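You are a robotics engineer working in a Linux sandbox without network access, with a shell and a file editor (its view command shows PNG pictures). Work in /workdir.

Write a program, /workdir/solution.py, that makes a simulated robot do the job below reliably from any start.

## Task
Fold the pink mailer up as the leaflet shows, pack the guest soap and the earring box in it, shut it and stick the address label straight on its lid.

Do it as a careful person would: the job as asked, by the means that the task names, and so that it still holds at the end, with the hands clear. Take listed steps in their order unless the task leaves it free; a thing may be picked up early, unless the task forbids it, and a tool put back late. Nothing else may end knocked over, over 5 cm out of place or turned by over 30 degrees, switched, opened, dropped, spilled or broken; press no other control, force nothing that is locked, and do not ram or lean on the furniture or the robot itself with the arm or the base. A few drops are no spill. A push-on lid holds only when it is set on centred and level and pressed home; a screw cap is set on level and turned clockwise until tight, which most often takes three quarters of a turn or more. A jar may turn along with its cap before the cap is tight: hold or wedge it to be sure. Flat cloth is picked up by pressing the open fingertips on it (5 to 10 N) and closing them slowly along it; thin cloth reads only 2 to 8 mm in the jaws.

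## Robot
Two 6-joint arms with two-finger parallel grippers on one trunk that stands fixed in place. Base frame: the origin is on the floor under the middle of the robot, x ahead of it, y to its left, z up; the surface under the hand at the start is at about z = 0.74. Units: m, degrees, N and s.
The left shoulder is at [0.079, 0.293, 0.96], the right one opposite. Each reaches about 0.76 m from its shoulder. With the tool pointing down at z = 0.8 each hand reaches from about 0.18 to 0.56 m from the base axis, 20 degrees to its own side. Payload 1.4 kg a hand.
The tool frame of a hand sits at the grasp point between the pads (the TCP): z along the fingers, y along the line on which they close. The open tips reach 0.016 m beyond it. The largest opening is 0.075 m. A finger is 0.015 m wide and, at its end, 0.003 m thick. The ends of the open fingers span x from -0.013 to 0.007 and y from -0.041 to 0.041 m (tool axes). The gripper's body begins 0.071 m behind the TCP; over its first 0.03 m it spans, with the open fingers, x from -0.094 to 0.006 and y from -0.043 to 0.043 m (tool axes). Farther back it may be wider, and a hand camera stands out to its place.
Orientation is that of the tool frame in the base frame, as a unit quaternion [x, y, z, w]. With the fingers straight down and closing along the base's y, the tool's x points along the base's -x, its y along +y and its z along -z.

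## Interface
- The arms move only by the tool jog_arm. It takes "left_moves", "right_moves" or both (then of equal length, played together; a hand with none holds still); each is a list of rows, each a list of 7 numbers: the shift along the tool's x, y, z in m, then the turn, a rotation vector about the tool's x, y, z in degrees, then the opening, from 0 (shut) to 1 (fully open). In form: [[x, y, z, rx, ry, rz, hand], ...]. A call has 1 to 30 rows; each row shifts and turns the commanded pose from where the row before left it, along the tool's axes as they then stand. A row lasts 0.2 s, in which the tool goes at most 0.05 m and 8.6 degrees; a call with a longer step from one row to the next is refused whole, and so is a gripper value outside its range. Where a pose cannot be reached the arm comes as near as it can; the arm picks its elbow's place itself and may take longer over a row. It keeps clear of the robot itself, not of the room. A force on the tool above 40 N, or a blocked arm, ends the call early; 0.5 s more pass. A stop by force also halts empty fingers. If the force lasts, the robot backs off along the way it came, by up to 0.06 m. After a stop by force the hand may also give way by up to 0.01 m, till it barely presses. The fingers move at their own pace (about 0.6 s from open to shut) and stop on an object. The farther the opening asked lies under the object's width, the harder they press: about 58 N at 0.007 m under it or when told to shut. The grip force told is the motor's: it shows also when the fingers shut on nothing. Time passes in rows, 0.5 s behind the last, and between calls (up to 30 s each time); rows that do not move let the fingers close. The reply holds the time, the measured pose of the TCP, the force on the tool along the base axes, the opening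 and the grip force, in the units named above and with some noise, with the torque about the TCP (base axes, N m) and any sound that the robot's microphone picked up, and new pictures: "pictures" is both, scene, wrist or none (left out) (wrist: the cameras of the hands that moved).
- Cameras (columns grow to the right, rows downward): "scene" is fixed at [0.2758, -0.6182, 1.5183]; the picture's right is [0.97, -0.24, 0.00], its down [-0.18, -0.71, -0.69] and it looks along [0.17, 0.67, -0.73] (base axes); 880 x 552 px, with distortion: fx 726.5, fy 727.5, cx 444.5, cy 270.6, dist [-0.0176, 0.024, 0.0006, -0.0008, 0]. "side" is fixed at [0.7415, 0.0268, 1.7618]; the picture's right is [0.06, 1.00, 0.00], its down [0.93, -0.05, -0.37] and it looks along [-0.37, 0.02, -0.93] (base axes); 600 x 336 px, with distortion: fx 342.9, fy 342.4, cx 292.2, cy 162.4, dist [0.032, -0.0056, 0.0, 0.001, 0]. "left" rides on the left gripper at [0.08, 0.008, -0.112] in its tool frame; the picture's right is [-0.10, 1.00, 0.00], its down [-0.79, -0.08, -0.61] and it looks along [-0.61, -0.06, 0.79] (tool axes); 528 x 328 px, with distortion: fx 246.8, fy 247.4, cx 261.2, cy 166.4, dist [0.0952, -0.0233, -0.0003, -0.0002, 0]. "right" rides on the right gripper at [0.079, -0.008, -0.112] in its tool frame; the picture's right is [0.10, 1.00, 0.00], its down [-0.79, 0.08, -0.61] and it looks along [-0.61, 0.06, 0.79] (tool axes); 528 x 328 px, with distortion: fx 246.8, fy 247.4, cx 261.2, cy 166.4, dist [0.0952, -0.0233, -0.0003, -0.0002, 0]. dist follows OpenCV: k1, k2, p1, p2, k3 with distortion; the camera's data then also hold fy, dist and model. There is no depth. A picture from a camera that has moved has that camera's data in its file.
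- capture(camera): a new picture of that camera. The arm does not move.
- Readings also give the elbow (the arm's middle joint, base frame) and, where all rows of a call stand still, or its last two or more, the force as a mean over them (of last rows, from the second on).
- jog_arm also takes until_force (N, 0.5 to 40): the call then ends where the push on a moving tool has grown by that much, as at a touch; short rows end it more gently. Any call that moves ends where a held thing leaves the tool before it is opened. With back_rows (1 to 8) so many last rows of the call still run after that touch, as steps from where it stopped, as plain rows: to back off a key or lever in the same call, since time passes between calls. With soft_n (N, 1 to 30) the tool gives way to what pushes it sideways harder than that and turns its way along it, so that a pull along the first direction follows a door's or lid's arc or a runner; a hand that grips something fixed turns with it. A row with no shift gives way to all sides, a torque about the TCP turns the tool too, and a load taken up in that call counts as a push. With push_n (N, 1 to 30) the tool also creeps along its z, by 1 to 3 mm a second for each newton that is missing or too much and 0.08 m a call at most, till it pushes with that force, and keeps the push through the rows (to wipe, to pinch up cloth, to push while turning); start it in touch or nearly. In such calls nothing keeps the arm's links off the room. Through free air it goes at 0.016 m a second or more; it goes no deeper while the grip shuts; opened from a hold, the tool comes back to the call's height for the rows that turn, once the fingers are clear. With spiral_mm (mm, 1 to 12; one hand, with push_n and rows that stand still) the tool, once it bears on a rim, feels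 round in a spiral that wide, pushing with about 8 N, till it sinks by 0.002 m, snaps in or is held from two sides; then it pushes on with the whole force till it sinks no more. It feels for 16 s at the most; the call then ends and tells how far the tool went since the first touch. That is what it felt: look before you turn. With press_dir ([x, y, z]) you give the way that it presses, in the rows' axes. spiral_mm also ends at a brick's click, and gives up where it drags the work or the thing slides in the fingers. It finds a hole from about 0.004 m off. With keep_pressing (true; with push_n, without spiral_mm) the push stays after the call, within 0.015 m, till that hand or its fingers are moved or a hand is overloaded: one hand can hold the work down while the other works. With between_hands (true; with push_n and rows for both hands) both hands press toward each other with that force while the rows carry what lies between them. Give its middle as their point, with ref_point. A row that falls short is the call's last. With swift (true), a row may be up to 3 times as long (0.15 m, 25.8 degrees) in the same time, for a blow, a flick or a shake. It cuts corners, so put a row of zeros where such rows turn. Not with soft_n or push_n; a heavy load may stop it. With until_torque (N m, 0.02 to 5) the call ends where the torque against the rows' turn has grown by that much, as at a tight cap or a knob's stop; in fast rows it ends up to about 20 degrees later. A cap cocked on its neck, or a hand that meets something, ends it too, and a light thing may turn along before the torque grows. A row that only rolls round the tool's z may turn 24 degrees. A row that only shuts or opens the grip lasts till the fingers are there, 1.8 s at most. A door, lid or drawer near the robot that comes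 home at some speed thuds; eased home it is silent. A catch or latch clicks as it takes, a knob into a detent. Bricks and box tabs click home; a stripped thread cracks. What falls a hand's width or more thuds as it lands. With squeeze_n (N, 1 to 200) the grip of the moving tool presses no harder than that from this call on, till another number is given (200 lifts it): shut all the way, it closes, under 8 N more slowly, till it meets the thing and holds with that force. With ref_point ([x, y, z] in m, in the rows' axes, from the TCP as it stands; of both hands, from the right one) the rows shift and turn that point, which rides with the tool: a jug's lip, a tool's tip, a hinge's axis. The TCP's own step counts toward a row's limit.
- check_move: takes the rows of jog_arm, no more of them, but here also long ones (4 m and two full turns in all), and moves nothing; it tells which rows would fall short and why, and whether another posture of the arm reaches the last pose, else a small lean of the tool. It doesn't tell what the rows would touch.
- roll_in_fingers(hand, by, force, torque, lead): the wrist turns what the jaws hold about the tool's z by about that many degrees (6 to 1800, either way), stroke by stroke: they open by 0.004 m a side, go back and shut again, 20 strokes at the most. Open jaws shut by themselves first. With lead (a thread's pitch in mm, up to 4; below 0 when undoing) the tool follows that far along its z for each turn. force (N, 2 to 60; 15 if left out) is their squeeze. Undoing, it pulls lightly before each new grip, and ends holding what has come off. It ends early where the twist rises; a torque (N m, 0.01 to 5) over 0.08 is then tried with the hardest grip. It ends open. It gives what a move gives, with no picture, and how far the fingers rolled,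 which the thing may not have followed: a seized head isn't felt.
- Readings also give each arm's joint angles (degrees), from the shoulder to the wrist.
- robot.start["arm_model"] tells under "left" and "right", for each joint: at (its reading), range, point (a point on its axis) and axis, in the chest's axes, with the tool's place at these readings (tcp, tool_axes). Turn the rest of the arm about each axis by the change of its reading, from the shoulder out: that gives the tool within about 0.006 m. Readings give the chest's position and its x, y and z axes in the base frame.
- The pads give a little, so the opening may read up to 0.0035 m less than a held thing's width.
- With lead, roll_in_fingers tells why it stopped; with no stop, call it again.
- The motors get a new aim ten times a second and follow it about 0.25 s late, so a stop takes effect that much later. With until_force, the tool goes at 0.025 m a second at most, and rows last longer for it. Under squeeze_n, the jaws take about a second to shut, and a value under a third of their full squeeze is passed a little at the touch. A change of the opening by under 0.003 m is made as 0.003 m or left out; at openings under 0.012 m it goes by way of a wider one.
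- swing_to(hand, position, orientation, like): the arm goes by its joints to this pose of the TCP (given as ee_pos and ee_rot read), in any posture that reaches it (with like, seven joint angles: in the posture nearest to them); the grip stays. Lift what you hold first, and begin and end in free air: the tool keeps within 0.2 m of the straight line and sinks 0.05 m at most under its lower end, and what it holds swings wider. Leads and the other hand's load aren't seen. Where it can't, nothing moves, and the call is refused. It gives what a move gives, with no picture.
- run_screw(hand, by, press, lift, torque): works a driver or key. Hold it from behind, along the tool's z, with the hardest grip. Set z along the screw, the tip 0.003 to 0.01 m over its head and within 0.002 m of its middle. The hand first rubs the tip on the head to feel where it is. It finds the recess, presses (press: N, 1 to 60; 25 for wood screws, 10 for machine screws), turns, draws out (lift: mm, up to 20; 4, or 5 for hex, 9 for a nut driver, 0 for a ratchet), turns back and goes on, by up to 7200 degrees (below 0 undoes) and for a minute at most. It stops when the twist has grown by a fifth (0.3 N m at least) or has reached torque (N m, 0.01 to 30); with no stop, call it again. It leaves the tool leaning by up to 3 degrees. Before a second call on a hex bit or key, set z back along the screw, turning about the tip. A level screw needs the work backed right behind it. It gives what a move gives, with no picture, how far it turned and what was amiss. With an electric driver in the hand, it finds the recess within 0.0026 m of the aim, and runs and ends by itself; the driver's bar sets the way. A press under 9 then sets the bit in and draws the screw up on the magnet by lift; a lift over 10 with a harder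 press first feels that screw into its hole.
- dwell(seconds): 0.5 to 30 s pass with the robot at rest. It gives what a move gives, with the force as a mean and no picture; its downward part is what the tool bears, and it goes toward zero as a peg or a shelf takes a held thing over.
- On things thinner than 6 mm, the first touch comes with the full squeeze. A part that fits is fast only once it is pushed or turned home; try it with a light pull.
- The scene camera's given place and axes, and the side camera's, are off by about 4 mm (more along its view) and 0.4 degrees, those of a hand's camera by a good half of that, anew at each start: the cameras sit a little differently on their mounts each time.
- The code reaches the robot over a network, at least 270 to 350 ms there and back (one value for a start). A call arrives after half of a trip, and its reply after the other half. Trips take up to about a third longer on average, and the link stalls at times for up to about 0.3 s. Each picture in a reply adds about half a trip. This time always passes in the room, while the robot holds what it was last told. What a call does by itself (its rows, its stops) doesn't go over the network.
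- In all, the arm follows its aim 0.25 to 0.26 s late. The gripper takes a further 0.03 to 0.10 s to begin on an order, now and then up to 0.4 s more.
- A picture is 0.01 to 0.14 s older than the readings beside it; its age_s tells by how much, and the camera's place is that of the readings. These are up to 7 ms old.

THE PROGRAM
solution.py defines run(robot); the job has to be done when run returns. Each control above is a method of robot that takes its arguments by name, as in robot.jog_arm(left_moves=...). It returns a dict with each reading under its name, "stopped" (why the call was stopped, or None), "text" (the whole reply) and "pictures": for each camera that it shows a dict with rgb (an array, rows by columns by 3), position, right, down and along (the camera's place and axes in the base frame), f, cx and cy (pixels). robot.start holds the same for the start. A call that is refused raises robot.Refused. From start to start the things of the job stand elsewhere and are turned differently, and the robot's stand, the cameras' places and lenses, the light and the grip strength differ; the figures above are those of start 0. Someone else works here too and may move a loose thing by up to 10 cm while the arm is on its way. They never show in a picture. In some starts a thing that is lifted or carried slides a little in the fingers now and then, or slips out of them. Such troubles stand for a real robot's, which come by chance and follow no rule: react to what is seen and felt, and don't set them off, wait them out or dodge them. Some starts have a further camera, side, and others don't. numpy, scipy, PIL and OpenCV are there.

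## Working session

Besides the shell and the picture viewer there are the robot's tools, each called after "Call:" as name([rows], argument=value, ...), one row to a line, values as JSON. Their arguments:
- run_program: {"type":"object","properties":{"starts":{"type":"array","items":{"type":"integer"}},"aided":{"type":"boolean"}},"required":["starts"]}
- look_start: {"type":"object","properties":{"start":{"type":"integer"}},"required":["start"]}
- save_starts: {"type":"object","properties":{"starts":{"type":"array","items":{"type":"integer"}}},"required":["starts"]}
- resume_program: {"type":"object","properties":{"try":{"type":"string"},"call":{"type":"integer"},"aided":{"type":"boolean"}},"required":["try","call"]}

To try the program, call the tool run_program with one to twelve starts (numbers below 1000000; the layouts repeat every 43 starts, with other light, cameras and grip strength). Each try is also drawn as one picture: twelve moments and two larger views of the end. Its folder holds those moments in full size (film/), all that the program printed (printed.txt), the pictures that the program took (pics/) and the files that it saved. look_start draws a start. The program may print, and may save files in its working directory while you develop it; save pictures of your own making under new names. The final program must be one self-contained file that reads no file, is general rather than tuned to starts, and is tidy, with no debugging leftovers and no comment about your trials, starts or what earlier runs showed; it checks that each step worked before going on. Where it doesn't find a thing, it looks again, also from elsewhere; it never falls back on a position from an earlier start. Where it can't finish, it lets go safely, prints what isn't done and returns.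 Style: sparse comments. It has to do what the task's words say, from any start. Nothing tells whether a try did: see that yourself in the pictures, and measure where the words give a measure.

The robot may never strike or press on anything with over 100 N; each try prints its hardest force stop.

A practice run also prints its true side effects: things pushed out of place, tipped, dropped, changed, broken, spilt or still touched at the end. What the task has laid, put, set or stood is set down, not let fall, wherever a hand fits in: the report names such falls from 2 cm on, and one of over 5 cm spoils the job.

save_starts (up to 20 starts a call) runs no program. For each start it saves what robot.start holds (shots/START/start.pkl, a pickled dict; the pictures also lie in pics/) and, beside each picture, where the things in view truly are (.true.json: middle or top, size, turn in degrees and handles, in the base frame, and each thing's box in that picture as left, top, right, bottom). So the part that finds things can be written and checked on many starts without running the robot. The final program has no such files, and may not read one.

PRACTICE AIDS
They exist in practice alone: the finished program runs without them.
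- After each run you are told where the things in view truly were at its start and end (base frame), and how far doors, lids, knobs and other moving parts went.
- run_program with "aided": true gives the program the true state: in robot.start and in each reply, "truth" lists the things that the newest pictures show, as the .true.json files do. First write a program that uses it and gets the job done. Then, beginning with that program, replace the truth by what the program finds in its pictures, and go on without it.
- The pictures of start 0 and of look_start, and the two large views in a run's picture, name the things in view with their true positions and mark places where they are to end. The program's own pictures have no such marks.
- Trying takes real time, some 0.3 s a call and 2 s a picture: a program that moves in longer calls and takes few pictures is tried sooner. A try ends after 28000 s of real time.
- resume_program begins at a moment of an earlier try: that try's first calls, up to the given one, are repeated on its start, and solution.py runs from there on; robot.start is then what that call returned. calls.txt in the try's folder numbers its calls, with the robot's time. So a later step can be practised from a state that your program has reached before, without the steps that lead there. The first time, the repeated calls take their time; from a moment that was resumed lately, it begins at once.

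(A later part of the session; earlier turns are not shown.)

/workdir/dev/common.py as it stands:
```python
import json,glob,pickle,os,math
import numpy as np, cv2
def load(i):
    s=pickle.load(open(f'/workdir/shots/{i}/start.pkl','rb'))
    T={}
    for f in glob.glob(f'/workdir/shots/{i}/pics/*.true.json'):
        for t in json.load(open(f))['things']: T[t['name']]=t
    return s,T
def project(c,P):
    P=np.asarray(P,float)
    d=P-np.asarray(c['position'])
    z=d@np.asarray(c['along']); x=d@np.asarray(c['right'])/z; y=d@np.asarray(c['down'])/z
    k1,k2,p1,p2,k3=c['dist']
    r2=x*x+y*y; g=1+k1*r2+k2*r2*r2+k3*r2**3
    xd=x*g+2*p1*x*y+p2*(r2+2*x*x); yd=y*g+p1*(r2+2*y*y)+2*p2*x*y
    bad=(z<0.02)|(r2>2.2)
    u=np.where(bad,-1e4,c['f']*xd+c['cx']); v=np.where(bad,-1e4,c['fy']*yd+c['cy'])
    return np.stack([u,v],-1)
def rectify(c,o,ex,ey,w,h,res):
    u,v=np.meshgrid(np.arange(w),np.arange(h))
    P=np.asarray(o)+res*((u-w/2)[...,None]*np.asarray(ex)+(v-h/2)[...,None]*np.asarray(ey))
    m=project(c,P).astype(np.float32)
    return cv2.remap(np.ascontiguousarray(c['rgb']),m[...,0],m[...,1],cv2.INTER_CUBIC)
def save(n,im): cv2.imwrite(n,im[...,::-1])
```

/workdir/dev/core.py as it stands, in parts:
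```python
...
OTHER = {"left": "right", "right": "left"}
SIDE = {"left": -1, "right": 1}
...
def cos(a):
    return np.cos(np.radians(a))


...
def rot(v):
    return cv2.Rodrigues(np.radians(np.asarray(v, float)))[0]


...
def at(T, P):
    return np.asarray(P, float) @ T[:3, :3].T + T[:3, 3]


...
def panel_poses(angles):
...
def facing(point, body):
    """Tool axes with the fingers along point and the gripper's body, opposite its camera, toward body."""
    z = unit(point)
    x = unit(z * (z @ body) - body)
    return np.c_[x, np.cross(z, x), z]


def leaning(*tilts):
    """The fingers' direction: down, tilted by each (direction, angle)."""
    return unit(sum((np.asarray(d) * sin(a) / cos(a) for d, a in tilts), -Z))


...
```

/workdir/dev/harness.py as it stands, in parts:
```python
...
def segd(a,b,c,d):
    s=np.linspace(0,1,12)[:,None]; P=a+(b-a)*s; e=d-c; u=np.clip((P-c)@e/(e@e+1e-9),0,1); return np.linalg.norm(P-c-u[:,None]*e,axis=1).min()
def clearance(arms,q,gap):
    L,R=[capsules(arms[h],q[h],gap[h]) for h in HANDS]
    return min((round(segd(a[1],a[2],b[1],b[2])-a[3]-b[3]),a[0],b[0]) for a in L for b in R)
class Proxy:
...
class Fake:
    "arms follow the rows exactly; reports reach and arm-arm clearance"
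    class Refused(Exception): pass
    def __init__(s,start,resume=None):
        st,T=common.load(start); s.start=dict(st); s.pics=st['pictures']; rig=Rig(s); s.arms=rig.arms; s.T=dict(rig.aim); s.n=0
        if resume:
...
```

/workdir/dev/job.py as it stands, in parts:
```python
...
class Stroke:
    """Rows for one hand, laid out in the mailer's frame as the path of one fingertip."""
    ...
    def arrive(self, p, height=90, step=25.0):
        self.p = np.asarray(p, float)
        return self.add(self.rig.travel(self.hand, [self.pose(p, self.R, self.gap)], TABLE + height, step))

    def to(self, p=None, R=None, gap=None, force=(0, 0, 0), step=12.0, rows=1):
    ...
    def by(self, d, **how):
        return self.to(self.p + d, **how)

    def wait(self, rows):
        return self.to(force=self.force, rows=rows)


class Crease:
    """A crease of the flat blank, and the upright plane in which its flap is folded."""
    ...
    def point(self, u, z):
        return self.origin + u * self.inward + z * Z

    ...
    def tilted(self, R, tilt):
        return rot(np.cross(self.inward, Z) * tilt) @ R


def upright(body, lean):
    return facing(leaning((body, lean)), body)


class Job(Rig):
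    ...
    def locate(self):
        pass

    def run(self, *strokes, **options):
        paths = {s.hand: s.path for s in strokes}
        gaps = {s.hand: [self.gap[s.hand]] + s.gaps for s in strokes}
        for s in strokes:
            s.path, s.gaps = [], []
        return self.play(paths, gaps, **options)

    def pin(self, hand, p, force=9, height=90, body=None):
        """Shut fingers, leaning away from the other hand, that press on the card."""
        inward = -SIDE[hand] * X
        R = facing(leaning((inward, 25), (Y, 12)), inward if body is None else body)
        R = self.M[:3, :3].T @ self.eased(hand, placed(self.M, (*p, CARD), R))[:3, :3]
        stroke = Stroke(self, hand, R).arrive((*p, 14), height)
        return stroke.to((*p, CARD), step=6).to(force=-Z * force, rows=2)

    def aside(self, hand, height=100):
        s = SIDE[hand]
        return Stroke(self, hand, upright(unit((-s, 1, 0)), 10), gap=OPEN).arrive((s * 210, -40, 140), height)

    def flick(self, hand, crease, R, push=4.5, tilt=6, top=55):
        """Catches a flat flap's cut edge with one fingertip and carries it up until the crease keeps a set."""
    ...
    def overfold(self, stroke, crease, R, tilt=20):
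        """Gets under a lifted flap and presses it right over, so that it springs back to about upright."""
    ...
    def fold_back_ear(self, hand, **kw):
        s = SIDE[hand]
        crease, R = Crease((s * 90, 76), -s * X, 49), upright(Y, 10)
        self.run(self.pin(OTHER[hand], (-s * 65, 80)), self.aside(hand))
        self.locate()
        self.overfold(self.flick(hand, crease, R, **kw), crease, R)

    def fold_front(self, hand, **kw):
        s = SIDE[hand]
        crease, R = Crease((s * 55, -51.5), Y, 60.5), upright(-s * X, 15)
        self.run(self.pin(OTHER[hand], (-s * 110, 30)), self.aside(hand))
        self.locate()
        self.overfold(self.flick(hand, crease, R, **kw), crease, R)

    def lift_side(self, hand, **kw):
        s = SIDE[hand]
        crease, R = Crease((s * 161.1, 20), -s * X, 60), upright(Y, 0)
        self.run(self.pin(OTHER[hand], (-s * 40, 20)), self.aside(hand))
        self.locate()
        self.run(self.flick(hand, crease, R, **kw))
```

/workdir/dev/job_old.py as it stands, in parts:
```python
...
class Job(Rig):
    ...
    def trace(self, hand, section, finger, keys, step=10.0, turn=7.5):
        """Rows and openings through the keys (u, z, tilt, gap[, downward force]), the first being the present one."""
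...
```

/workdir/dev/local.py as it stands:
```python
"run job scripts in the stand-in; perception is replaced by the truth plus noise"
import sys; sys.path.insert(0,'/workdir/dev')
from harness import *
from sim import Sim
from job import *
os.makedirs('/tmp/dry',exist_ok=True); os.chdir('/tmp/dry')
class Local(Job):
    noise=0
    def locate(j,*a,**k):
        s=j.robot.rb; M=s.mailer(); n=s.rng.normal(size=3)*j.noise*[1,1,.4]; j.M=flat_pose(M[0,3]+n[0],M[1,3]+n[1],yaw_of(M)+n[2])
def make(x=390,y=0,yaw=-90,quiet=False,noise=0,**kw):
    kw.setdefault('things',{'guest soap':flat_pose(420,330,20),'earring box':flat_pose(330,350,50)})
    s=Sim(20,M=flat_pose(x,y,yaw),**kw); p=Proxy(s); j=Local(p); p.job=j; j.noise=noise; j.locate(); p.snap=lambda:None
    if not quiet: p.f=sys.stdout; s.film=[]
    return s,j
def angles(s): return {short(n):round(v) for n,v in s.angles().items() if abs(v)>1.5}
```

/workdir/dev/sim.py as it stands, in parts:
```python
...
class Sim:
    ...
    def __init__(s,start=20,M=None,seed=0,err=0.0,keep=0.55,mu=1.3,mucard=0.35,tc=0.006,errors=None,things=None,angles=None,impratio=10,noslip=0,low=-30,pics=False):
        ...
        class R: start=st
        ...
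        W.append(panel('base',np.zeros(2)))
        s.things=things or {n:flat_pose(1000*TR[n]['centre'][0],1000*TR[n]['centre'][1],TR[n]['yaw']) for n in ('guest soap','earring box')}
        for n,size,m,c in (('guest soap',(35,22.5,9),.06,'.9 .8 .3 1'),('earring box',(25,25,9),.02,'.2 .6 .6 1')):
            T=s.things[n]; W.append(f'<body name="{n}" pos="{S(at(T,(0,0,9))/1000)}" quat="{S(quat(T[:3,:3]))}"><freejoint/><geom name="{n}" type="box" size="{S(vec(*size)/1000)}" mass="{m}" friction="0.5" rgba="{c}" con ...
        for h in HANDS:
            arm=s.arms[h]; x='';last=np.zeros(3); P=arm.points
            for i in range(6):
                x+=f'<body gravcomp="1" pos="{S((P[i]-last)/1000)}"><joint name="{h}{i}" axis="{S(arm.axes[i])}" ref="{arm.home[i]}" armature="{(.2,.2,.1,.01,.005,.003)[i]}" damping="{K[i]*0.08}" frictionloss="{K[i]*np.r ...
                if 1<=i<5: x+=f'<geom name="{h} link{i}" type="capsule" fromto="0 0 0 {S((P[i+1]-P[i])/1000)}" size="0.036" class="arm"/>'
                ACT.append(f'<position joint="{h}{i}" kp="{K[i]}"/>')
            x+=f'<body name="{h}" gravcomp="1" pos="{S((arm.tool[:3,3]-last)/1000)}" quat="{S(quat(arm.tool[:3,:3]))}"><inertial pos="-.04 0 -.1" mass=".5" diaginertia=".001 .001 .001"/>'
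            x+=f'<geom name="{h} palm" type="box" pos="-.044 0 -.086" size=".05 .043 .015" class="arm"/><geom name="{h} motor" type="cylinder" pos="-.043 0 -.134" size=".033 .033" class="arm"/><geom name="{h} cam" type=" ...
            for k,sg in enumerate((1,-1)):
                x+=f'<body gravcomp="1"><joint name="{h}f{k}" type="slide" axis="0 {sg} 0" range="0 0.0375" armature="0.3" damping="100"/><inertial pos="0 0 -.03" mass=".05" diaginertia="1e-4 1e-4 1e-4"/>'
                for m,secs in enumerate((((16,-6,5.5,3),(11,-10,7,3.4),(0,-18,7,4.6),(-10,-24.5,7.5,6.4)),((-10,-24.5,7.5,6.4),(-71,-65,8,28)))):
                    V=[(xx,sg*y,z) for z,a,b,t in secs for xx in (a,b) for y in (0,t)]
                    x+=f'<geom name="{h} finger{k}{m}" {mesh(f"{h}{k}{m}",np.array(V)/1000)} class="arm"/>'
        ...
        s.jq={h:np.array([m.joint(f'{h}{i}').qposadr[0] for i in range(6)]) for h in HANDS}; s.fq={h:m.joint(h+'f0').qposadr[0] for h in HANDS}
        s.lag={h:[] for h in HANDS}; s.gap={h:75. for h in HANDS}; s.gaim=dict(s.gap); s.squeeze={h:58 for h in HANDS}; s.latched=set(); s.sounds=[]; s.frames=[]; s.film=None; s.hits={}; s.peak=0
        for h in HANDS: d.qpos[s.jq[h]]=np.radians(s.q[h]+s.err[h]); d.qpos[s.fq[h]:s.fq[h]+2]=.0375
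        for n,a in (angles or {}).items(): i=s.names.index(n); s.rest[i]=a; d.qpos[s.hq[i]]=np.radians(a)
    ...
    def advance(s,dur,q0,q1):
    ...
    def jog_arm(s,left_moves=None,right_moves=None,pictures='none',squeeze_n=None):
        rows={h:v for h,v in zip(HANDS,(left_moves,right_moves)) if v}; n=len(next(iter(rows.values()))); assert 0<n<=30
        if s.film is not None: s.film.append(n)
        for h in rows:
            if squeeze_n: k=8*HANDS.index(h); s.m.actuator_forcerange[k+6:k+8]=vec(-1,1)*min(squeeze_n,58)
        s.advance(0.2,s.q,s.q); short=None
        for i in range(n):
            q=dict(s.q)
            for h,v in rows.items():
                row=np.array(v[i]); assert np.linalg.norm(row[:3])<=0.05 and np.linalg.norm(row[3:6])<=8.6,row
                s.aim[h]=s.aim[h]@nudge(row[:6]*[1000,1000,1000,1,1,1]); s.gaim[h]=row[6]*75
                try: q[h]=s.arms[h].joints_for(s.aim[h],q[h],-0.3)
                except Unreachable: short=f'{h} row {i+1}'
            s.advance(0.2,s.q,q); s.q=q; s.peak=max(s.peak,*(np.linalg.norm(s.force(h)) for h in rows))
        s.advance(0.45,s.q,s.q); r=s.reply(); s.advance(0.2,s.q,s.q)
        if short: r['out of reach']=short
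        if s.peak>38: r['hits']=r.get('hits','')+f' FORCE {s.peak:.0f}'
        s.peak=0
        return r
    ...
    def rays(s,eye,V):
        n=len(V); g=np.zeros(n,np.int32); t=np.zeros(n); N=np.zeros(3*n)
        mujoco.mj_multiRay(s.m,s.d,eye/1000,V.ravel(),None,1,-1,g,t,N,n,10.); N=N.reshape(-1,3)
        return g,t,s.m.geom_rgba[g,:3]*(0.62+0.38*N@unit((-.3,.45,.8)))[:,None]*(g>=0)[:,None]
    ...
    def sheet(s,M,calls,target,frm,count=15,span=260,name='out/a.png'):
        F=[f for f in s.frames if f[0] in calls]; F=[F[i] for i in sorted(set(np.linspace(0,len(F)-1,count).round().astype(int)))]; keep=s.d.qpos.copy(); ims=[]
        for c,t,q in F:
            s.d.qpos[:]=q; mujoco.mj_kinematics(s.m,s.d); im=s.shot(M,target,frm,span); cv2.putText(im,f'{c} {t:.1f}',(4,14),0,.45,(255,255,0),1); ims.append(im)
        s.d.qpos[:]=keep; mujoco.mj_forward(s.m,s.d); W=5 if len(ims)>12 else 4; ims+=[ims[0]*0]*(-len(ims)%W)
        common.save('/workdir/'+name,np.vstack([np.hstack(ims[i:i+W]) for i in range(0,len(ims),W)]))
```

```bash
cd /workdir && python3 - <<'EOF'
import re
s=open('dev/sim.py').read()
s=s.replace("""            s.advance(0.2,s.q,q); s.q=q; s.peak""","""            s.advance(0.2,s.q,q); s.q=q; near=min(near,s.clearance(s.arms,q,s.gap)+(i,)); s.peak""")
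s=s.replace("s.advance(0.2,s.q,s.q); short=None","s.advance(0.2,s.q,s.q); short=None; near=(999,)")
s=s.replace("        s.peak=0\n        return r","        if near[0]<32: r['hits']=r.get('hits','')+f' NEAR {near}'\n        s.peak=0\n        return r")
s=s.replace("    class Refused(Exception): pass\n","    class Refused(Exception): pass\n    clearance=staticmethod(lambda *a:(999,))\n",1)
open('dev/sim.py','w').write(s)
s=open('dev/harness.py').read()
s=s.replace("""    return min((round(segd(a[1],a[2],b[1],b[2])-a[3]-b[3]),a[0],b[0]) for a in L for b in R)""","""    A,B=[np.array([[c[1],c[2]] for c in C]) for C in (L,R)]; ra,rb=[np.array([c[3] for c in C]) for C in (L,R)]
    P=A[:,None,:1]+(A[:,None,1:]-A[:,None,:1])*np.linspace(0,1,12)[:,None]; c=B[None,:,:1]; e=B[None,:,1:]-c
    u=np.clip(((P-c)*e).sum(-1,keepdims=True)/((e*e).sum(-1,keepdims=True)+1e-9),0,1); D=np.linalg.norm(P-c-u*e,axis=-1).min(-1)-ra[:,None]-rb
    i,k=np.unravel_index(D.argmin(),D.shape); best=(round(D[i,k]),L[i][0],R[k][0])
    for C in (L,R):
        for n,a,b,r in C[:-1]:
            for p in (a,b): best=min(best,(round(np.hypot(p[0]-80,max(abs(p[1])-150,0))-r) if p[0]>80 or abs(p[1])>150 else -1,n,'trunk'))
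    return best""")
open('dev/harness.py','w').write(s)
s=open('dev/local.py').read()
s=s.replace("class Local(Job)","Sim.clearance=staticmethod(clearance)\nclass Local(Job)")
open('dev/local.py','w').write(s)
s=open('dev/job.py').read()
s=s.replace("(-s * 65, 80)","(-s * 45, 80)")
s=s.replace("""        crease, R = Crease((s * 55, -51.5), Y, 60.5), upright(-s * X, 15)
        self.run(self.pin(OTHER[hand], (-s * 110, 30)), self.aside(hand))
        self.locate()
        self.overfold(self.flick(hand, crease, R, **kw), crease, R)
""","""        crease, R = Crease((s * 25, -51.5), Y, 60.5), upright(-s * X, 20)
        self.run(self.pin(OTHER[hand], (-s * 35, 35)), self.aside(hand))
        self.locate()
        stroke = self.flick(hand, crease, R, **kw)
        self.run(stroke)
        self.run(self.pin(OTHER[hand], (-s * 160, 20), height=30))
        self.overfold(stroke, crease, R)
""")
open('dev/job.py','w').write(s)
EOF
cat > /tmp/t1.py <<'EOF'
import sys; sys.path.insert(0,'/workdir/dev')
from local import *
s,j=make(390,0,-90,impratio=3,angles={'left back ear':90,'right back ear':90})
j.fold_back_ear('right');j.fold_front('left'); j.lift_side('left')
EOF
time python3 /tmp/t1.py 2>&1 | cut -c1-220 | grep -E "NEAR|FORCE|fold_|Err|Unre"
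```

```text
1 5s fold_back_ear:179 l[-43.   78.2   5.5] F[0 0 9] w-1.5 r[208.3 -38.5 140.4] F[0 0 0] w75.0 M(-0,-0,-0) LBE=90 RBE=90 !! hits: l.f0>back l.f1>back
4 14s flick:158 r[70.3 82.5 45.3] F[0 0 0] w75.0 M(0,0,-0) LBE=90 RBE=90 !! hits: l.f0>back l.f1>back NEAR (25, 'body', 'finger', 5)
8 28s fold_front:186 l[-204.   -34.5  140.3] F[0 0 0] w75.0 r[30.1 31.3  5.6] F[0 0 9] w-1.6 M(0,-4,1) LBE=90 RBE=93 !! hits: l.f0>back l.f1>back r.f0>base r.f1>base
9 32s flick:152 l[-22.7 -81.6   6.2] F[0 0 6] w75.0 M(-0,0,0) LBE=90 RBE=93 !! hits: l.f1>table r.f0>base r.f1>base NEAR (-6, 'finger', 'body', 8)
10 34s flick:155 l[-22.2 -73.8   6.6] F[-1 -3  1] w75.1 M(-0,1,-0) LBE=90 RBE=93 !! hits: l.f1>front l.f1>table r.f0>base r.f1>base NEAR (-22, 'finger', 'body', 6)
11 36s flick:158 l[-20.5 -47.1  55.2] F[ 0 -2  2] w75.1 M(0,4,-1) F=52 LBE=90 LFE=-1 RBE=93 RFE=-1 !! hits: l.f1>front l.f1>table r.f0>base r.f1>base NEAR (-22, 'finger', 'body', 0)
12 38s fold_front:189 l[-18.9 -53.6  68.1] F[0 0 0] w75.0 M(0,4,-1) F=20 LBE=90 LFE=-1 RBE=93 RFE=-1 !! hits: l.f1>front r.f0>base r.f1>base NEAR (-11, 'finger', 'body', 0)
13 41s fold_front:190 r[157.3  17.3   5. ] F[0 0 8] w-1.6 M(1,3,-1) F=20 LBE=90 LFE=-1 RBE=93 RFE=-1 RI=4 RT=-3 !! hits: r.f0>RI r.f0>RT r.f0>base r.f1>RI r.f1>base NEAR (-22, 'finger', 'body', 1)
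14 43s overfold:166 l[ -19.6 -106.    12.2] F[0 0 0] w35.0 M(1,3,-1) F=17 LBE=90 LFE=-1 RBE=93 RFE=-1 RI=4 RT=-3 !! hits: l.f0>front r.f0>RI r.f0>RT r.f1>RI NEAR (26, 'fore', 'trunk', 4)
15 47s overfold:171 l[-19.    8.   17.3] F[ 0 -1 10] w34.9 M(0,10,-3) F=169 LBE=90 LFE=-31 RBE=93 RFE=-31 RI=3 RT=-3 !! hits: l.f0>front l.f1>front r.f0>RI r.f0>RT r.f1>RI NEAR (28, 'fore', 'trunk', 0)
real	0m22.789s
user	0m20.476s
sys	0m0.114s
```

```bash
cd /workdir && python3 - <<'EOF'
s=open('dev/job.py').read()
s=s.replace("def pin(self, hand, p, force=9, height=90, body=None):","def pin(self, hand, p, force=9, height=90, lean=25):")
s=s.replace("R = facing(leaning((inward, 25), (Y, 12)), inward if body is None else body)","R = facing(leaning((inward, lean), (Y, 8)), inward)")
s=s.replace("""Crease((s * 25, -51.5), Y, 60.5), upright(-s * X, 20)
        self.run(self.pin(OTHER[hand], (-s * 35, 35)), self.aside(hand))
        self.locate()
        stroke = self.flick(hand, crease, R, **kw)
        self.run(stroke)
        self.run(self.pin(OTHER[hand], (-s * 160, 20), height=30))
        self.overfold(stroke, crease, R)
""","""Crease((s * 50, -51.5), Y, 60.5), upright(-s * X, 25)
        self.run(self.pin(OTHER[hand], (-s * 72, 30), 12, lean=35), self.aside(hand))
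        self.locate()
        self.overfold(self.flick(hand, crease, R, **kw), crease, R, 16)
""")
s=s.replace("(-s * 45, 80)","(-s * 50, 80), lean=28")
open('dev/job.py','w').write(s)
EOF
time python3 /tmp/t1.py 2>&1 | cut -c1-220 | grep -E "NEAR|FORCE|fold_|Err|Unre| F="
```

```text
1 5s fold_back_ear:179 l[-48.1  78.2   5.8] F[0 0 9] w-1.5 r[208.3 -38.5 140.4] F[0 0 0] w75.0 M(-0,-0,-0) LBE=90 RBE=90 !! hits: l.f0>back l.f1>back
8 28s fold_front:186 l[-204.   -34.6  140.3] F[0 0 0] w75.0 r[70.  28.6  6.3] F[ 0  0 12] w-1.6 M(0,-4,1) LBE=90 RBE=93 !! hits: l.f0>back l.f1>back r.f0>base r.f1>base
11 36s flick:158 l[-46.5 -45.5  55.6] F[ 0 -2  2] w75.1 M(-1,5,-2) F=51 LBE=90 LFE=-1 RBE=93 RFE=-1 !! hits: l.f1>front l.f1>table r.f0>base r.f1>base
12 39s overfold:166 l[ -44.6 -105.7   11.5] F[0 0 0] w35.0 M(-1,5,-2) F=14 LBE=90 LFE=-1 RBE=93 !! hits: l.f0>front l.f1>front r.f0>base r.f1>base
13 43s overfold:171 l[-43.4   7.7  16.2] F[ 0 -1 10] w34.9 M(-1,7,-3) F=170 LBE=90 LFE=-31 RBE=93 RFE=-31 !! hits: l.f0>front l.f1>front r.f0>base r.f1>base
14 46s overfold:174 l[-41.9 -63.3  89.3] F[0 0 0] w35.0 M(-1,7,-3) F=88 LBE=90 LFE=-22 RBE=93 RFE=-22 !! hits: l.f1>front r.f0>base r.f1>base
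15 49s lift_side:193 l[-204.3  -34.4  141.5] F[0 0 0] w75.0 r[35.5 17.1  5.6] F[0 0 9] w-1.5 M(1,5,-4) F=88 LBE=90 LFE=-22 RBE=93 RFE=-22 !! hits: r.f0>base r.f1>base
16 53s flick:152 l[-191.5   19.8    3.9] F[0 0 4] w75.0 M(-0,0,0) F=88 LBE=90 LFE=-22 RBE=93 RFE=-22 !! hits: l.f0>table r.f0>base r.f1>base
17 56s flick:155 l[-180.4   19.7    5.1] F[-3  0  1] w75.2 M(1,0,-0) F=88 LBE=90 LFE=-22 LI=-30 LT=13 LW=8 RBE=93 RFE=-22 !! hits: l.f0>LI l.f0>table l.f1>LW r.f0>base r.f1>base
18 58s flick:158 l[-153.2   21.6   51.9] F[-1  0  0] w75.0 M(2,0,-0) F=85 LBE=90 LFE=-30 LI=-30 LT=-30 LW=56 RBE=93 RFE=-22 !! hits: l.f0>LI l.f1>LW r.f0>base r.f1>base
19 60s lift_side:195 l[-163.5   20.8   64.4] F[0 0 0] w75.0 M(2,0,-0) F=87 LBE=90 LFE=-27 LI=-15 LT=-14 LW=42 RBE=93 RFE=-22 !! hits: l.f0>LI r.f0>base r.f1>base
real	0m24.576s
user	0m18.247s
sys	0m0.154s
```

```bash
cd /workdir && cat > /tmp/l.py <<'EOF'
import sys; sys.path.insert(0,'/workdir/dev')
import common, numpy as np
for i in range(43):
    st,T=common.load(i); m=T['pink mailer']; f=lambda n:(f"{T[n]['centre'][0]*1000:4.0f},{T[n]['centre'][1]*1000:4.0f},{T[n]['yaw']:4.0f}" if n in T else '-')
    print(i,f('pink mailer'),'| lab',f('address label'),'| soap',f('guest soap'),'| box',f('earring box'),'|',''.join(k[:2] for k in st['pictures'] if k in('side',)), 'L' if st['pictures']['scene']['position'][1]>0 else 'R')
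print(list(T))
EOF
python3 /tmp/l.py
```

```text
0  386, -60, -70 | lab  536,-235, -65 | soap  367, 275,  19 | box  305, 379, 116 | si R
1  285, -17,-102 | lab  378,-335,-123 | soap  574, 233, 175 | box  431, 361, 165 | si L
2  342,  98,-135 | lab  377,-407, -60 | soap  487, 348,  20 | box  309, 302, -20 | si R
3  505,  99,  38 | lab  454,-205,-116 | soap  600, 377, 169 | box  363, 381,-165 | si L
4  468,  57,-105 | lab  543,-255,-104 | soap  550, 389, 145 | box  404, 296,-113 | si R
5  338, 148, -45 | lab  526,-151, -92 | soap  392, 490,   5 | box  482, 453, 119 | si L
6  460,  20, -66 | lab  409,-360, -68 | soap  545, 398, 137 | box  434, 327,  -9 | si R
7  439,  33, 141 | lab  463,-277,-122 | soap  363, 273,  34 | box  466, 284,  28 | si L
8  346, -45, 111 | lab  271,-424,-118 | soap  435, 188, 100 | box  292, 264, 130 | si R
9  521, -14, 124 | lab  555,-334, -77 | soap  468, 291,  93 | box  386, 201,  34 | si L
10  408, -54, -53 | lab  471,-454, -63 | soap  553, 208,-162 | box  470, 346,  92 | si L
11  503,  50,-139 | lab  579,-393, -94 | soap  452, 371,-133 | box  503, 276,-112 | si R
12  398, -13,-177 | lab  367,-392, -88 | soap  582, 387,  40 | box  390, 296,-166 | si R
13  351,  52,-112 | lab  523,-252,-118 | soap  466, 409, 110 | box  607, 202, 167 | si L
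14  297,  -7,-126 | lab  365,-405, -56 | soap  485, 228,-101 | box  320, 229, 180 | si R
15  446, -47, -40 | lab  310,-460, -62 | soap  410, 249,  -5 | box  302, 231,  81 | si R
16  402,-146, -65 | lab  356,-455, -99 | soap  253,  86,  37 | box  350, 159,-101 | si R
17  469,  62,-134 | lab  422,-277,-107 | soap  614, 309,-136 | box  380, 310, 144 | si R
18  361, -16, -96 | lab  414,-447,-123 | soap  591, 206,   6 | box  331, 255,-107 | si L
19  544,  50, 102 | lab  528,-346, -56 | soap  362, 349,-109 | box  579, 352,  69 | si R
20  438,  45, -86 | lab  610,-240, -64 | soap  679, 220,  51 | box  375, 306, -77 | si R
21  468, -17,  65 | lab  596,-430, -76 | soap  475, 299,-138 | box  361, 304,-103 | si R
22  379, 215,-107 | lab  513,-212, -98 | soap  428, 495, 147 | box  252, 423, -30 | si R
23  394,  61,  21 | lab  511,-209, -68 | soap  360, 441,  79 | box  266, 471, -45 | si L
24  471,-206, -14 | lab  423,-399,-107 | soap  408, 128,  31 | box  626, 135,  71 | si L
25  292,  95, -88 | lab  536,-273,-125 | soap  449, 282, -14 | box  393, 404,  20 | si L
26  469, -67,  64 | lab  416,-362, -65 | soap  632, 288,-138 | box  535, 263,   6 | si L
27  324,  85,-127 | lab  452,-251,-107 | soap  275, 401,  61 | box  390, 355,-108 | si L
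28  344, -91, -38 | lab  372,-416, -95 | soap  411, 238, 111 | box  421, 360,  49 | si L
29  415, 108, 166 | lab  429,-306, -84 | soap  341, 339, 145 | box  240, 342, -66 | si L
30  277,-112,-138 | lab  305,-491, -66 | soap  338, 334,  85 | box  496, 115, -86 | si L
31  438,  10, 134 | lab  417,-363,-122 | soap  447, 247, 175 | box  397, 332, 160 | si R
32  441, -26,-118 | lab  568,-314,-115 | soap  623, 189,  33 | box  634, 374, 133 | si L
33  454, -19,-108 | lab  415,-459, -81 | soap  618, 146, 142 | box  434, 263,   1 | si R
34  402, -63,  66 | lab  377,-353,-105 | soap  458, 283, 144 | box  566, 230,-142 | si R
35  441,  26, 149 | lab  523,-294, -83 | soap  435, 448,-122 | box  356, 270,-102 | si L
36  528, -51,  89 | lab  464,-361,-124 | soap  411, 320, -67 | box  518, 415,  90 | si R
37  487,   8,  63 | lab  575,-396,-116 | soap  560, 344,-165 | box  458, 271,  21 | si R
38  406, -68,-104 | lab  466,-411,-104 | soap  480, 338,  26 | box  352, 186, -13 | si L
39  492, -55,-133 | lab  414,-450, -90 | soap  411, 201, 150 | box  448, 315,-101 | si R
40  540,  17,  78 | lab  473,-288, -75 | soap  434, 283,  57 | box  432, 398, -35 | si R
41  454, -46, -31 | lab  441,-350, -90 | soap  510, 408,  47 | box  396, 364,-163 | si L
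42  378,  34, -60 | lab  496,-242,-108 | soap  386, 374, 118 | box  337, 483,-104 | si L
['pink mailer', 'guest soap', 'pink mailer inside', 'earring box', 'address label', 'pink mailer left inner wall', 'pink mailer left wall top', 'pink mailer left outer wall', 'pink mailer left back ear', 'pink mailer left lid wing', 'pink mailer left front ear', 'pink mailer back wall', 'pink mailer lid', 'pink mailer front wall', 'label feeder', 'pink mailer tuck flap']
```

```bash
cd /workdir && cat >> dev/job.py <<'EOF'

    def fold_front_ear(self, hand):
        s = SIDE[hand]
        self.run(self.pin(OTHER[hand], (-s * 72, 15), 10, lean=25), self.aside(hand), pictures="wrist")
        self.locate()
        lean = max(0.0, 58 * cos(self.angles.get("front", 88)))
        way = [(122, -85 - lean, 0), (131, -56, 0), (122, -26, 38 + lean), (97, -17, 42 + lean / 2), (75, -22, 35), (62, -34, 22)]
        stroke = Stroke(self, hand, upright(-s * X, 20), Y).arrive((s * way[0][0], way[0][1], 32))
        for x, y, gap in way[1:]:
            stroke.to((s * x, y, 32), gap=gap)
        self.run(stroke.to((s * 58, -48, 32), gap=4).wait(1), pictures="wrist")
        for x, y, gap in way[:1:-1]:
            stroke.to((s * x, y, 32), gap=gap + 3, step=18)
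        self.run(stroke.by(Z * 55, step=30), pictures="wrist")

    def raise_back(self, hand):
        s = SIDE[hand]
        self.run(self.pin(OTHER[hand], (-s * 72, 10), 10, lean=35), self.aside(hand), pictures="wrist")
        self.locate()
        grip = lambda angle: at(panel_poses({"back": angle})["back"], (s * 90, 51.5 + 33, 1.5 + 32))
        stroke = Stroke(self, hand, upright(Y, 5), gap=40).arrive(grip(0))
        self.run(stroke.to(gap=0).wait(3), squeeze_n=10)
        for angle in range(10, 91, 10):
            stroke.to(grip(angle), upright(Y, 5 + angle * 0.38), force=-Z * 4 * angle / 90)
        self.run(stroke, pictures="wrist")
        return stroke

    def roll_side(self, hand):
        s = SIDE[hand]
        crease, R = Crease((s * 93.3, -12), -s * X, 61), upright(Y, 25)
        stroke = Stroke(self, hand, crease.tilted(R, 42), -crease.inward).arrive(crease.point(-142, 5), 70)
        self.run(stroke, pictures="wrist")
        for u, z in ((-122, 6), (-105, 15), (-85, 28), (-60, 38), (-35, 46), (-12, 50), (-3, 50)):
            stroke.to(crease.point(u, z))
        self.run(stroke, pictures="wrist")
        stroke.to(gap=56, rows=5).to(R=crease.tilted(R, 20), gap=48).to(R=R, gap=44)
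        self.run(stroke, pictures="wrist")
        stroke.to(crease.point(-3, 36), gap=38, step=6).to(crease.point(-2, 26), gap=24, step=5).to(gap=0, rows=4).wait(2)
        self.run(stroke, pictures="wrist", squeeze_n=30)
        self.run(stroke.to(crease.point(-8, 26), gap=26).by(Z * 60, step=25), pictures="wrist")
EOF
sed -i 's/self.aside(hand))$/self.aside(hand), pictures="wrist")/' dev/job.py
cat > /tmp/t1.py <<'EOF'
import sys; sys.path.insert(0,'/workdir/dev')
from local import *
s,j=make(410,0,-90,impratio=3,angles={'left back ear':90,'right back ear':90,'front':86,'left front ear':-20,'right front ear':-20,'left inner':18,'right inner':18})
j.fold_front_ear('left');j.fold_front_ear('right'); j.raise_back('left'); j.roll_side('right')
s.sheet(j.M,range(10,16),(90,0,60),(0.25,-1,0.35),15,330)
EOF
time python3 /tmp/t1.py 2>&1 | cut -c1-260 
```

```text
1 5s fold_front_ear:199 l[-208.6  -37.9  142.3] F[0 0 0] w75.0 r[69.5 12.9  5.4] F[ 0  0 10] w-1.5 M(0,-0,-0) F=85 LBE=90 LFE=-20 LI=15 LT=-2 RBE=90 RFE=-20 RI=15 RT=-2 !! hits: r.f0>base r.f1>base
2 11s fold_front_ear:206 l[-55.4 -50.7  33.4] F[0 0 0] w4.0 M(1,4,-2) F=96 LBE=90 LFE=1 LI=15 LT=-2 RBE=90 RFE=-20 RI=15 RT=-2 !! hits: l.f0>LFE l.f0>front r.f0>base r.f1>base
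3 14s fold_front_ear:209 l[-115.1  -47.2   87.6] F[0 0 0] w43.0 M(-1,7,-4) F=85 LBE=90 LFE=-2 LI=15 LT=-2 RBE=90 RFE=-20 RI=15 RT=-2 !! hits: l.f0>LFE l.f0>front r.f0>base r.f1>base
4 17s fold_front_ear:199 l[-67.8  12.3   5.5] F[0 0 9] w-1.5 r[203.8 -33.9 140.2] F[0 0 0] w75.0 M(-0,6,-4) F=85 LBE=90 LFE=-2 LI=15 LT=-2 RBE=90 RFE=-20 RI=15 RT=-2 !! hits: l.f0>base l.f1>base r.f0>base r.f1>base
5 23s fold_front_ear:206 r[ 54.6 -50.8  34. ] F[0 0 0] w4.0 M(-4,8,5) F=90 LBE=90 LFE=-1 LI=15 LT=-2 RBE=90 RFE=-20 RI=15 RT=-2 !! hits: l.f0>base l.f1>base l.f1>front r.f1>RFE r.f1>front
6 26s fold_front_ear:209 r[115.7 -46.9  87.6] F[0 0 0] w43.0 M(-3,10,6) F=85 LBE=90 LFE=-2 LI=15 LT=-2 RBE=90 RFE=-20 RI=15 RT=-2 !! hits: l.f0>base l.f1>base l.f1>front r.f1>RFE r.f1>front
7 29s raise_back:213 l[-204.2  -34.6  139.3] F[0 0 0] w75.0 r[69.4  8.5  6.4] F[ 0  0 10] w-1.5 M(-4,9,6) F=85 LBE=90 LFE=-2 LI=15 LT=-2 RBE=90 RFE=-20 RI=15 RT=-2 !! hits: l.f0>base l.f1>base r.f0>base r.f1>base
8 33s raise_back:217 l[-90.   85.3  35.8] F[0 0 0] w2.3 M(-0,0,-0) F=85 LBE=90 LFE=-2 LI=15 LT=-2 RBE=90 RFE=-20 RI=15 RT=-2 !! hits: l.f0>LBE l.f1>LBE r.f0>base r.f1>base
9 36s raise_back:220 l[-90.7  20.8  35.2] F[0 0 1] w2.3 M(-0,-1,0) B=72 F=85 LBE=90 LFE=-2 LI=15 LT=-2 LW=-1 L=-30 RBE=90 RFE=-20 RI=15 RT=-2 RW=-1 T=-2 !! hits: l.f0>LBE l.f1>LBE r.f0>base r.f1>base
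10 41s roll_side:227 r[238.1  -7.7   6.2] F[0 0 0] w-1.5 M(-0,-2,0) B=70 F=85 LBE=90 LFE=-2 LI=15 LT=-2 LW=-1 L=-30 RBE=90 RFE=-20 RI=15 RT=-2 RW=-1 T=-2 !! hits: l.f0>LBE l.f1>LBE r.f0>base r.f1>base
11 45s roll_side:230 r[ 98.  -10.3  50.9] F[0 0 0] w-1.5 M(-5,-7,-2) B=69 F=85 LBE=92 LFE=-2 LI=15 LT=-2 LW=-1 L=-30 RBE=120 RFE=-24 RI=60 RT=80 RW=37 RW=-1 T=-2 !! hits: l.f0>LBE l.f1>LBE r.f0>RI r.f1>RI
12 48s roll_side:232 r[71.7 -5.8 53.7] F[0 0 0] w44.0 M(-5,-8,-2) B=67 F=85 LBE=92 LFE=-2 LI=15 LT=-2 LW=-1 L=-30 RBE=95 RFE=-21 RI=62 RT=75 RW=25 RW=-1 T=-2 !! hits: l.f0>LBE l.f1>LBE r.f1>RI
13 52s roll_side:234 r[96.2 -8.2 27.2] F[0 0 0] w-1.5 M(-5,-11,-2) B=64 F=85 LBE=92 LFE=-2 LI=15 LT=-2 LW=-1 L=-30 RBE=90 RFE=-20 RI=86 RT=79 RW=-1 T=-2 !! hits: l.f0>LBE l.f1>LBE r.f0>RI r.f1>RI
14 54s roll_side:235 r[87.9 -5.6 87.1] F[0 0 0] w26.0 M(-5,-12,-2) B=62 F=85 LBE=92 LFE=-2 LI=15 LT=-2 LW=-1 L=-30 RBE=90 RFE=-20 RI=45 RT=41 RW=-1 T=-2 !! hits: l.f0>LBE l.f1>LBE r.f0>RI r.f1>RI
real	0m14.976s
user	0m13.977s
sys	0m0.187s
```

```bash
cd /workdir && cat > /tmp/t1.py <<'EOF'
import sys; sys.path.insert(0,'/workdir/dev')
from local import *
s,j=make(410,0,-90,impratio=3,angles={'left back ear':90,'right back ear':90,'front':86,'left front ear':-20,'right front ear':-20,'left inner':18,'right inner':18})
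j.fold_front_ear('left')
s.frames=[f for f in s.frames if f[0]==2][-22:]
s.sheet(j.M,[2],(-90,-45,40),(-0.5,-0.8,0.8),15,200)
EOF
time python3 /tmp/t1.py 2>&1 | cut -c1-260 
```

```text
1 5s fold_front_ear:199 l[-208.6  -37.9  142.3] F[0 0 0] w75.0 r[69.5 12.9  5.4] F[ 0  0 10] w-1.5 M(0,-0,-0) F=85 LBE=90 LFE=-20 LI=15 LT=-2 RBE=90 RFE=-20 RI=15 RT=-2 !! hits: r.f0>base r.f1>base
2 11s fold_front_ear:206 l[-55.4 -50.7  33.4] F[0 0 0] w4.0 M(1,4,-2) F=96 LBE=90 LFE=1 LI=15 LT=-2 RBE=90 RFE=-20 RI=15 RT=-2 !! hits: l.f0>LFE l.f0>front r.f0>base r.f1>base
3 14s fold_front_ear:209 l[-115.1  -47.2   87.6] F[0 0 0] w43.0 M(-1,7,-4) F=85 LBE=90 LFE=-2 LI=15 LT=-2 RBE=90 RFE=-20 RI=15 RT=-2 !! hits: l.f0>LFE l.f0>front r.f0>base r.f1>base
real	0m6.168s
user	0m5.166s
sys	0m0.132s
```

View /workdir/out/a.png

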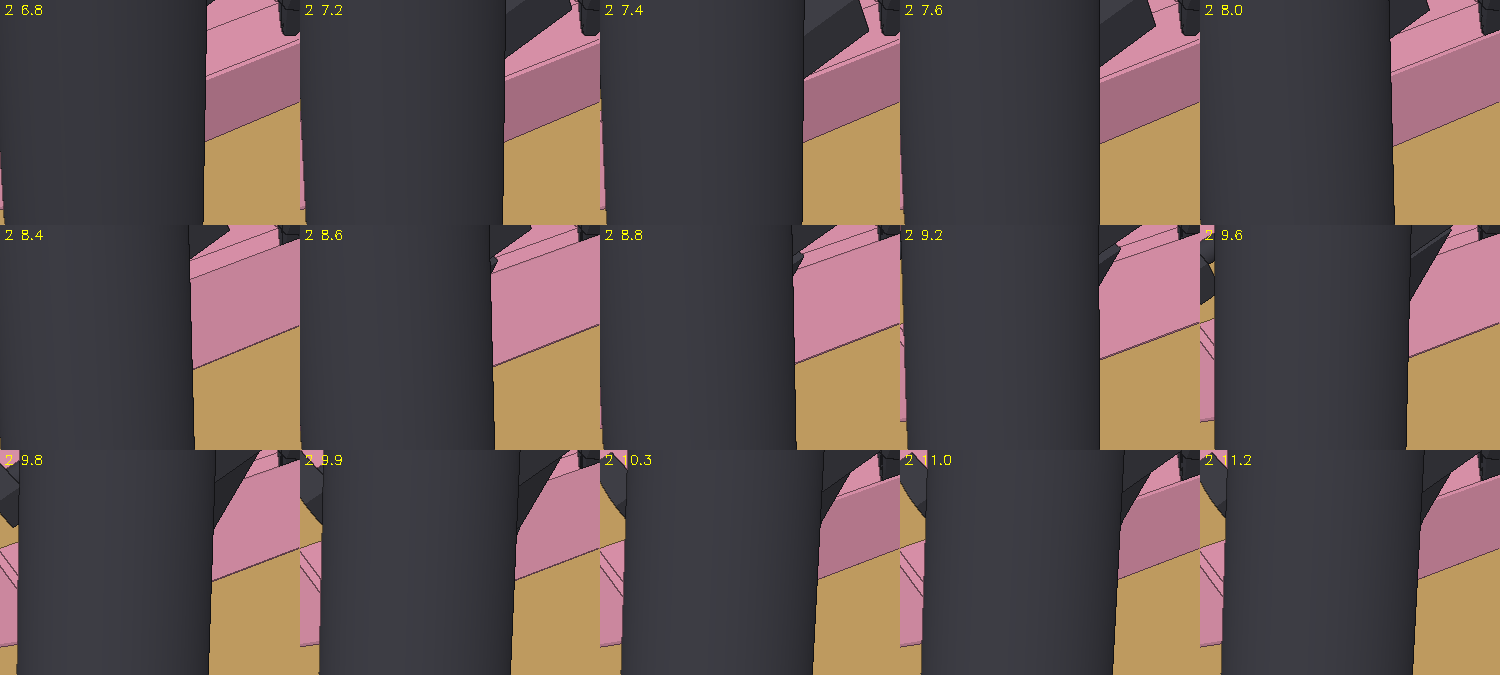

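```bash
cd /workdir && python3 - <<'EOF'
s=open('dev/sim.py').read()
s=s.replace('size="0.036" class="arm"/>','size="0.036" class="arm" group="1"/>')
s=s.replace("V.ravel(),None,1,-1","V.ravel(),np.array([1,s.links,0,0,0,0],np.uint8),1,-1")
s=s.replace("    clearance=staticmethod","    links=0\n    def trace(s,names,calls):\n        for n in names: print(n,' '.join(f'{np.degrees(q[s.hq[s.names.index(n)]]):.0f}' for c,t,q in s.frames if c in calls))\n    clearance=staticmethod")
open('dev/sim.py','w').write(s)
EOF
cat >> /tmp/t1.py <<'EOF'
s.trace(['front','left front ear'],[2])
EOF
sed -i 's/,15,200)/,8,200)/; s/\[-22:\]/[-20:-4]/' /tmp/t1.py; python3 /tmp/t1.py 2>&1 | tail -2
```

```text
front 85 85 85 88 94 102 115 124 126 127 129 129 127 121 113 102
left front ear -20 -20 -20 -6 0 6 6 7 10 9 4 -1 -7 -2 0 1
```

View /workdir/out/a.png

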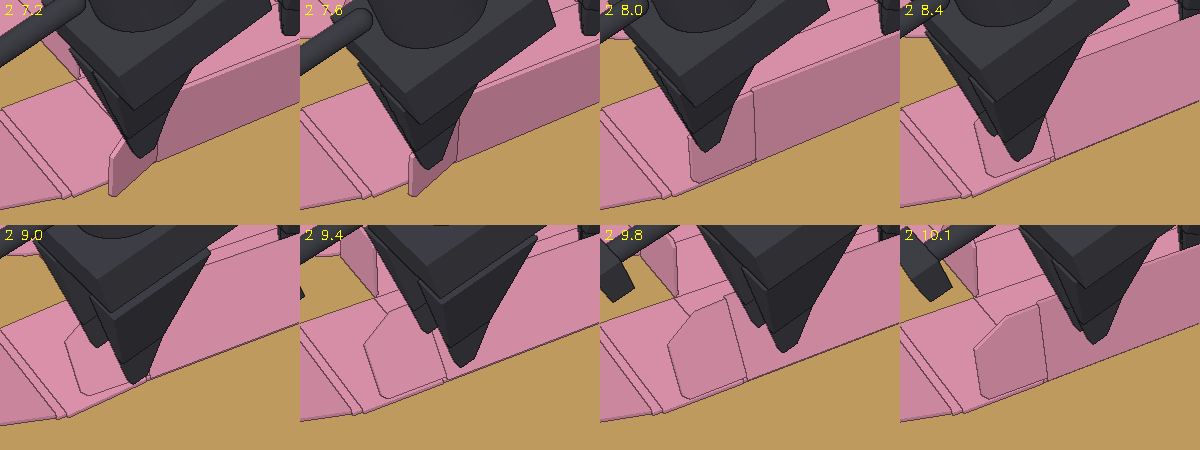

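```bash
cd /workdir && python3 - <<'EOF'
s=open('dev/job.py').read()
a=s.index("        way = [(122"); b=s.index("    def raise_back")
s=s[:a]+"""        key = lambda x, y, z, tilt, gap: ((s * x, y, z), rot(X * tilt) @ upright(-s * X, 28), gap)
        way = [key(126, -85 - lean, 16, 18, 0), key(134, -56, 16, 18, 0), key(130, -36, 17, 18, 0),
               key(118, -22, 22, 14, 42 + lean), key(97, -16, 26, 6, 42 + lean / 2), key(75, -22, 28, 0, 35),
               key(62, -34, 28, 0, 22)]
        stroke = Stroke(self, hand, way[0][1], Y).arrive(way[0][0])
        for k in way[1:]:
            stroke.to(*k)
        self.run(stroke.to(*key(58, -48, 28, 0, 4)).wait(1), pictures="wrist")
        for p, R, gap in way[:2:-1]:
            stroke.to(p, R, gap + 3, step=18)
        self.run(stroke.by(Z * 65, step=30), pictures="wrist")

"""+s[b:]
open('dev/job.py','w').write(s)
EOF
cat > /tmp/t1.py <<'EOF'
import sys; sys.path.insert(0,'/workdir/dev')
from local import *
for F,e in((86,-20),(72,0)):
  s,j=make(410,0,-90,impratio=3,angles={'left back ear':90,'right back ear':90,'front':F,'left front ear':e,'right front ear':-20,'left inner':18,'right inner':18})
  j.angles['front']=F
  j.fold_front_ear('left')
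  s.frames=[f for f in s.frames if f[0]==2][-27:]+[f for f in s.frames if f[0]==3]
  s.trace(['front','left front ear'],[2,3])
EOF
python3 /tmp/t1.py 2>&1 | cut -c1-250
```

```text
1 5s fold_front_ear:199 l[-208.6  -37.9  142.3] F[0 0 0] w75.0 r[69.5 12.9  5.4] F[ 0  0 10] w-1.5 M(0,-0,-0) F=85 LBE=90 LFE=-20 LI=15 LT=-2 RBE=90 RFE=-20 RI=15 RT=-2 !! hits: r.f0>base r.f1>base
2 11s fold_front_ear:209 l[-55.4 -51.   29.5] F[0 0 0] w4.1 M(0,0,0) F=90 LBE=90 LFE=178 LI=15 LT=-2 RBE=90 RFE=-20 RI=15 RT=-2 !! hits: l.f0>LFE l.f1>front r.f0>base r.f1>base
3 14s fold_front_ear:212 l[-110.6  -46.8   82.9] F[0 0 0] w49.0 M(0,0,0) F=86 LBE=90 LFE=93 LI=15 LT=-2 RBE=90 RFE=-20 RI=15 RT=-2 !! hits: l.f0>LFE l.f1>front r.f0>base r.f1>base
front 85 85 85 85 85 85 85 85 85 87 88 89 89 88 88 90 90 91 90 91 90 87 88 90 90 90 90 90 90 87 85 84 81 83 86 86 86 86 86 86 86
left front ear -20 -20 -20 -20 -20 -20 -20 -20 -20 -10 3 18 32 45 56 67 84 101 117 131 144 154 167 178 178 178 178 178 178 165 151 128 115 101 93 93 93 93 93 93 93
1 5s fold_front_ear:199 l[-208.6  -37.9  142.3] F[0 0 0] w75.0 r[69.5 12.8  5.4] F[ 0  0 10] w-1.5 M(-0,-0,-0) F=76 LBE=90 LI=15 LT=-2 RBE=90 RFE=-18 RI=15 RT=-2 !! hits: r.f0>base r.f1>base
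2 12s fold_front_ear:209 l[-55.8 -51.1  29.3] F[0 0 0] w4.1 M(0,0,0) F=90 LBE=90 LFE=178 LI=15 LT=-2 RBE=90 RFE=-20 RI=15 RT=-2 !! hits: l.f0>LFE l.f1>front r.f0>base r.f1>base
3 15s fold_front_ear:212 l[-110.6  -53.6   81.3] F[0 0 0] w62.9 M(0,0,0) F=77 LBE=90 LFE=93 LI=15 LT=-2 RBE=90 RFE=-20 RI=15 RT=-2 !! hits: l.f0>LFE l.f1>front r.f0>base r.f1>base
front 75 75 75 75 75 75 75 75 75 75 77 81 83 82 81 82 81 80 83 88 88 87 88 90 90 90 90 90 90 86 85 83 77 77 77 77 77 77 77 77 77
left front ear -0 -0 -0 -0 -0 -0 -0 -0 -0 -0 10 23 35 50 61 71 85 99 113 129 142 154 167 178 178 178 178 178 178 165 151 128 114 100 93 93 93 93 93 93 93
```

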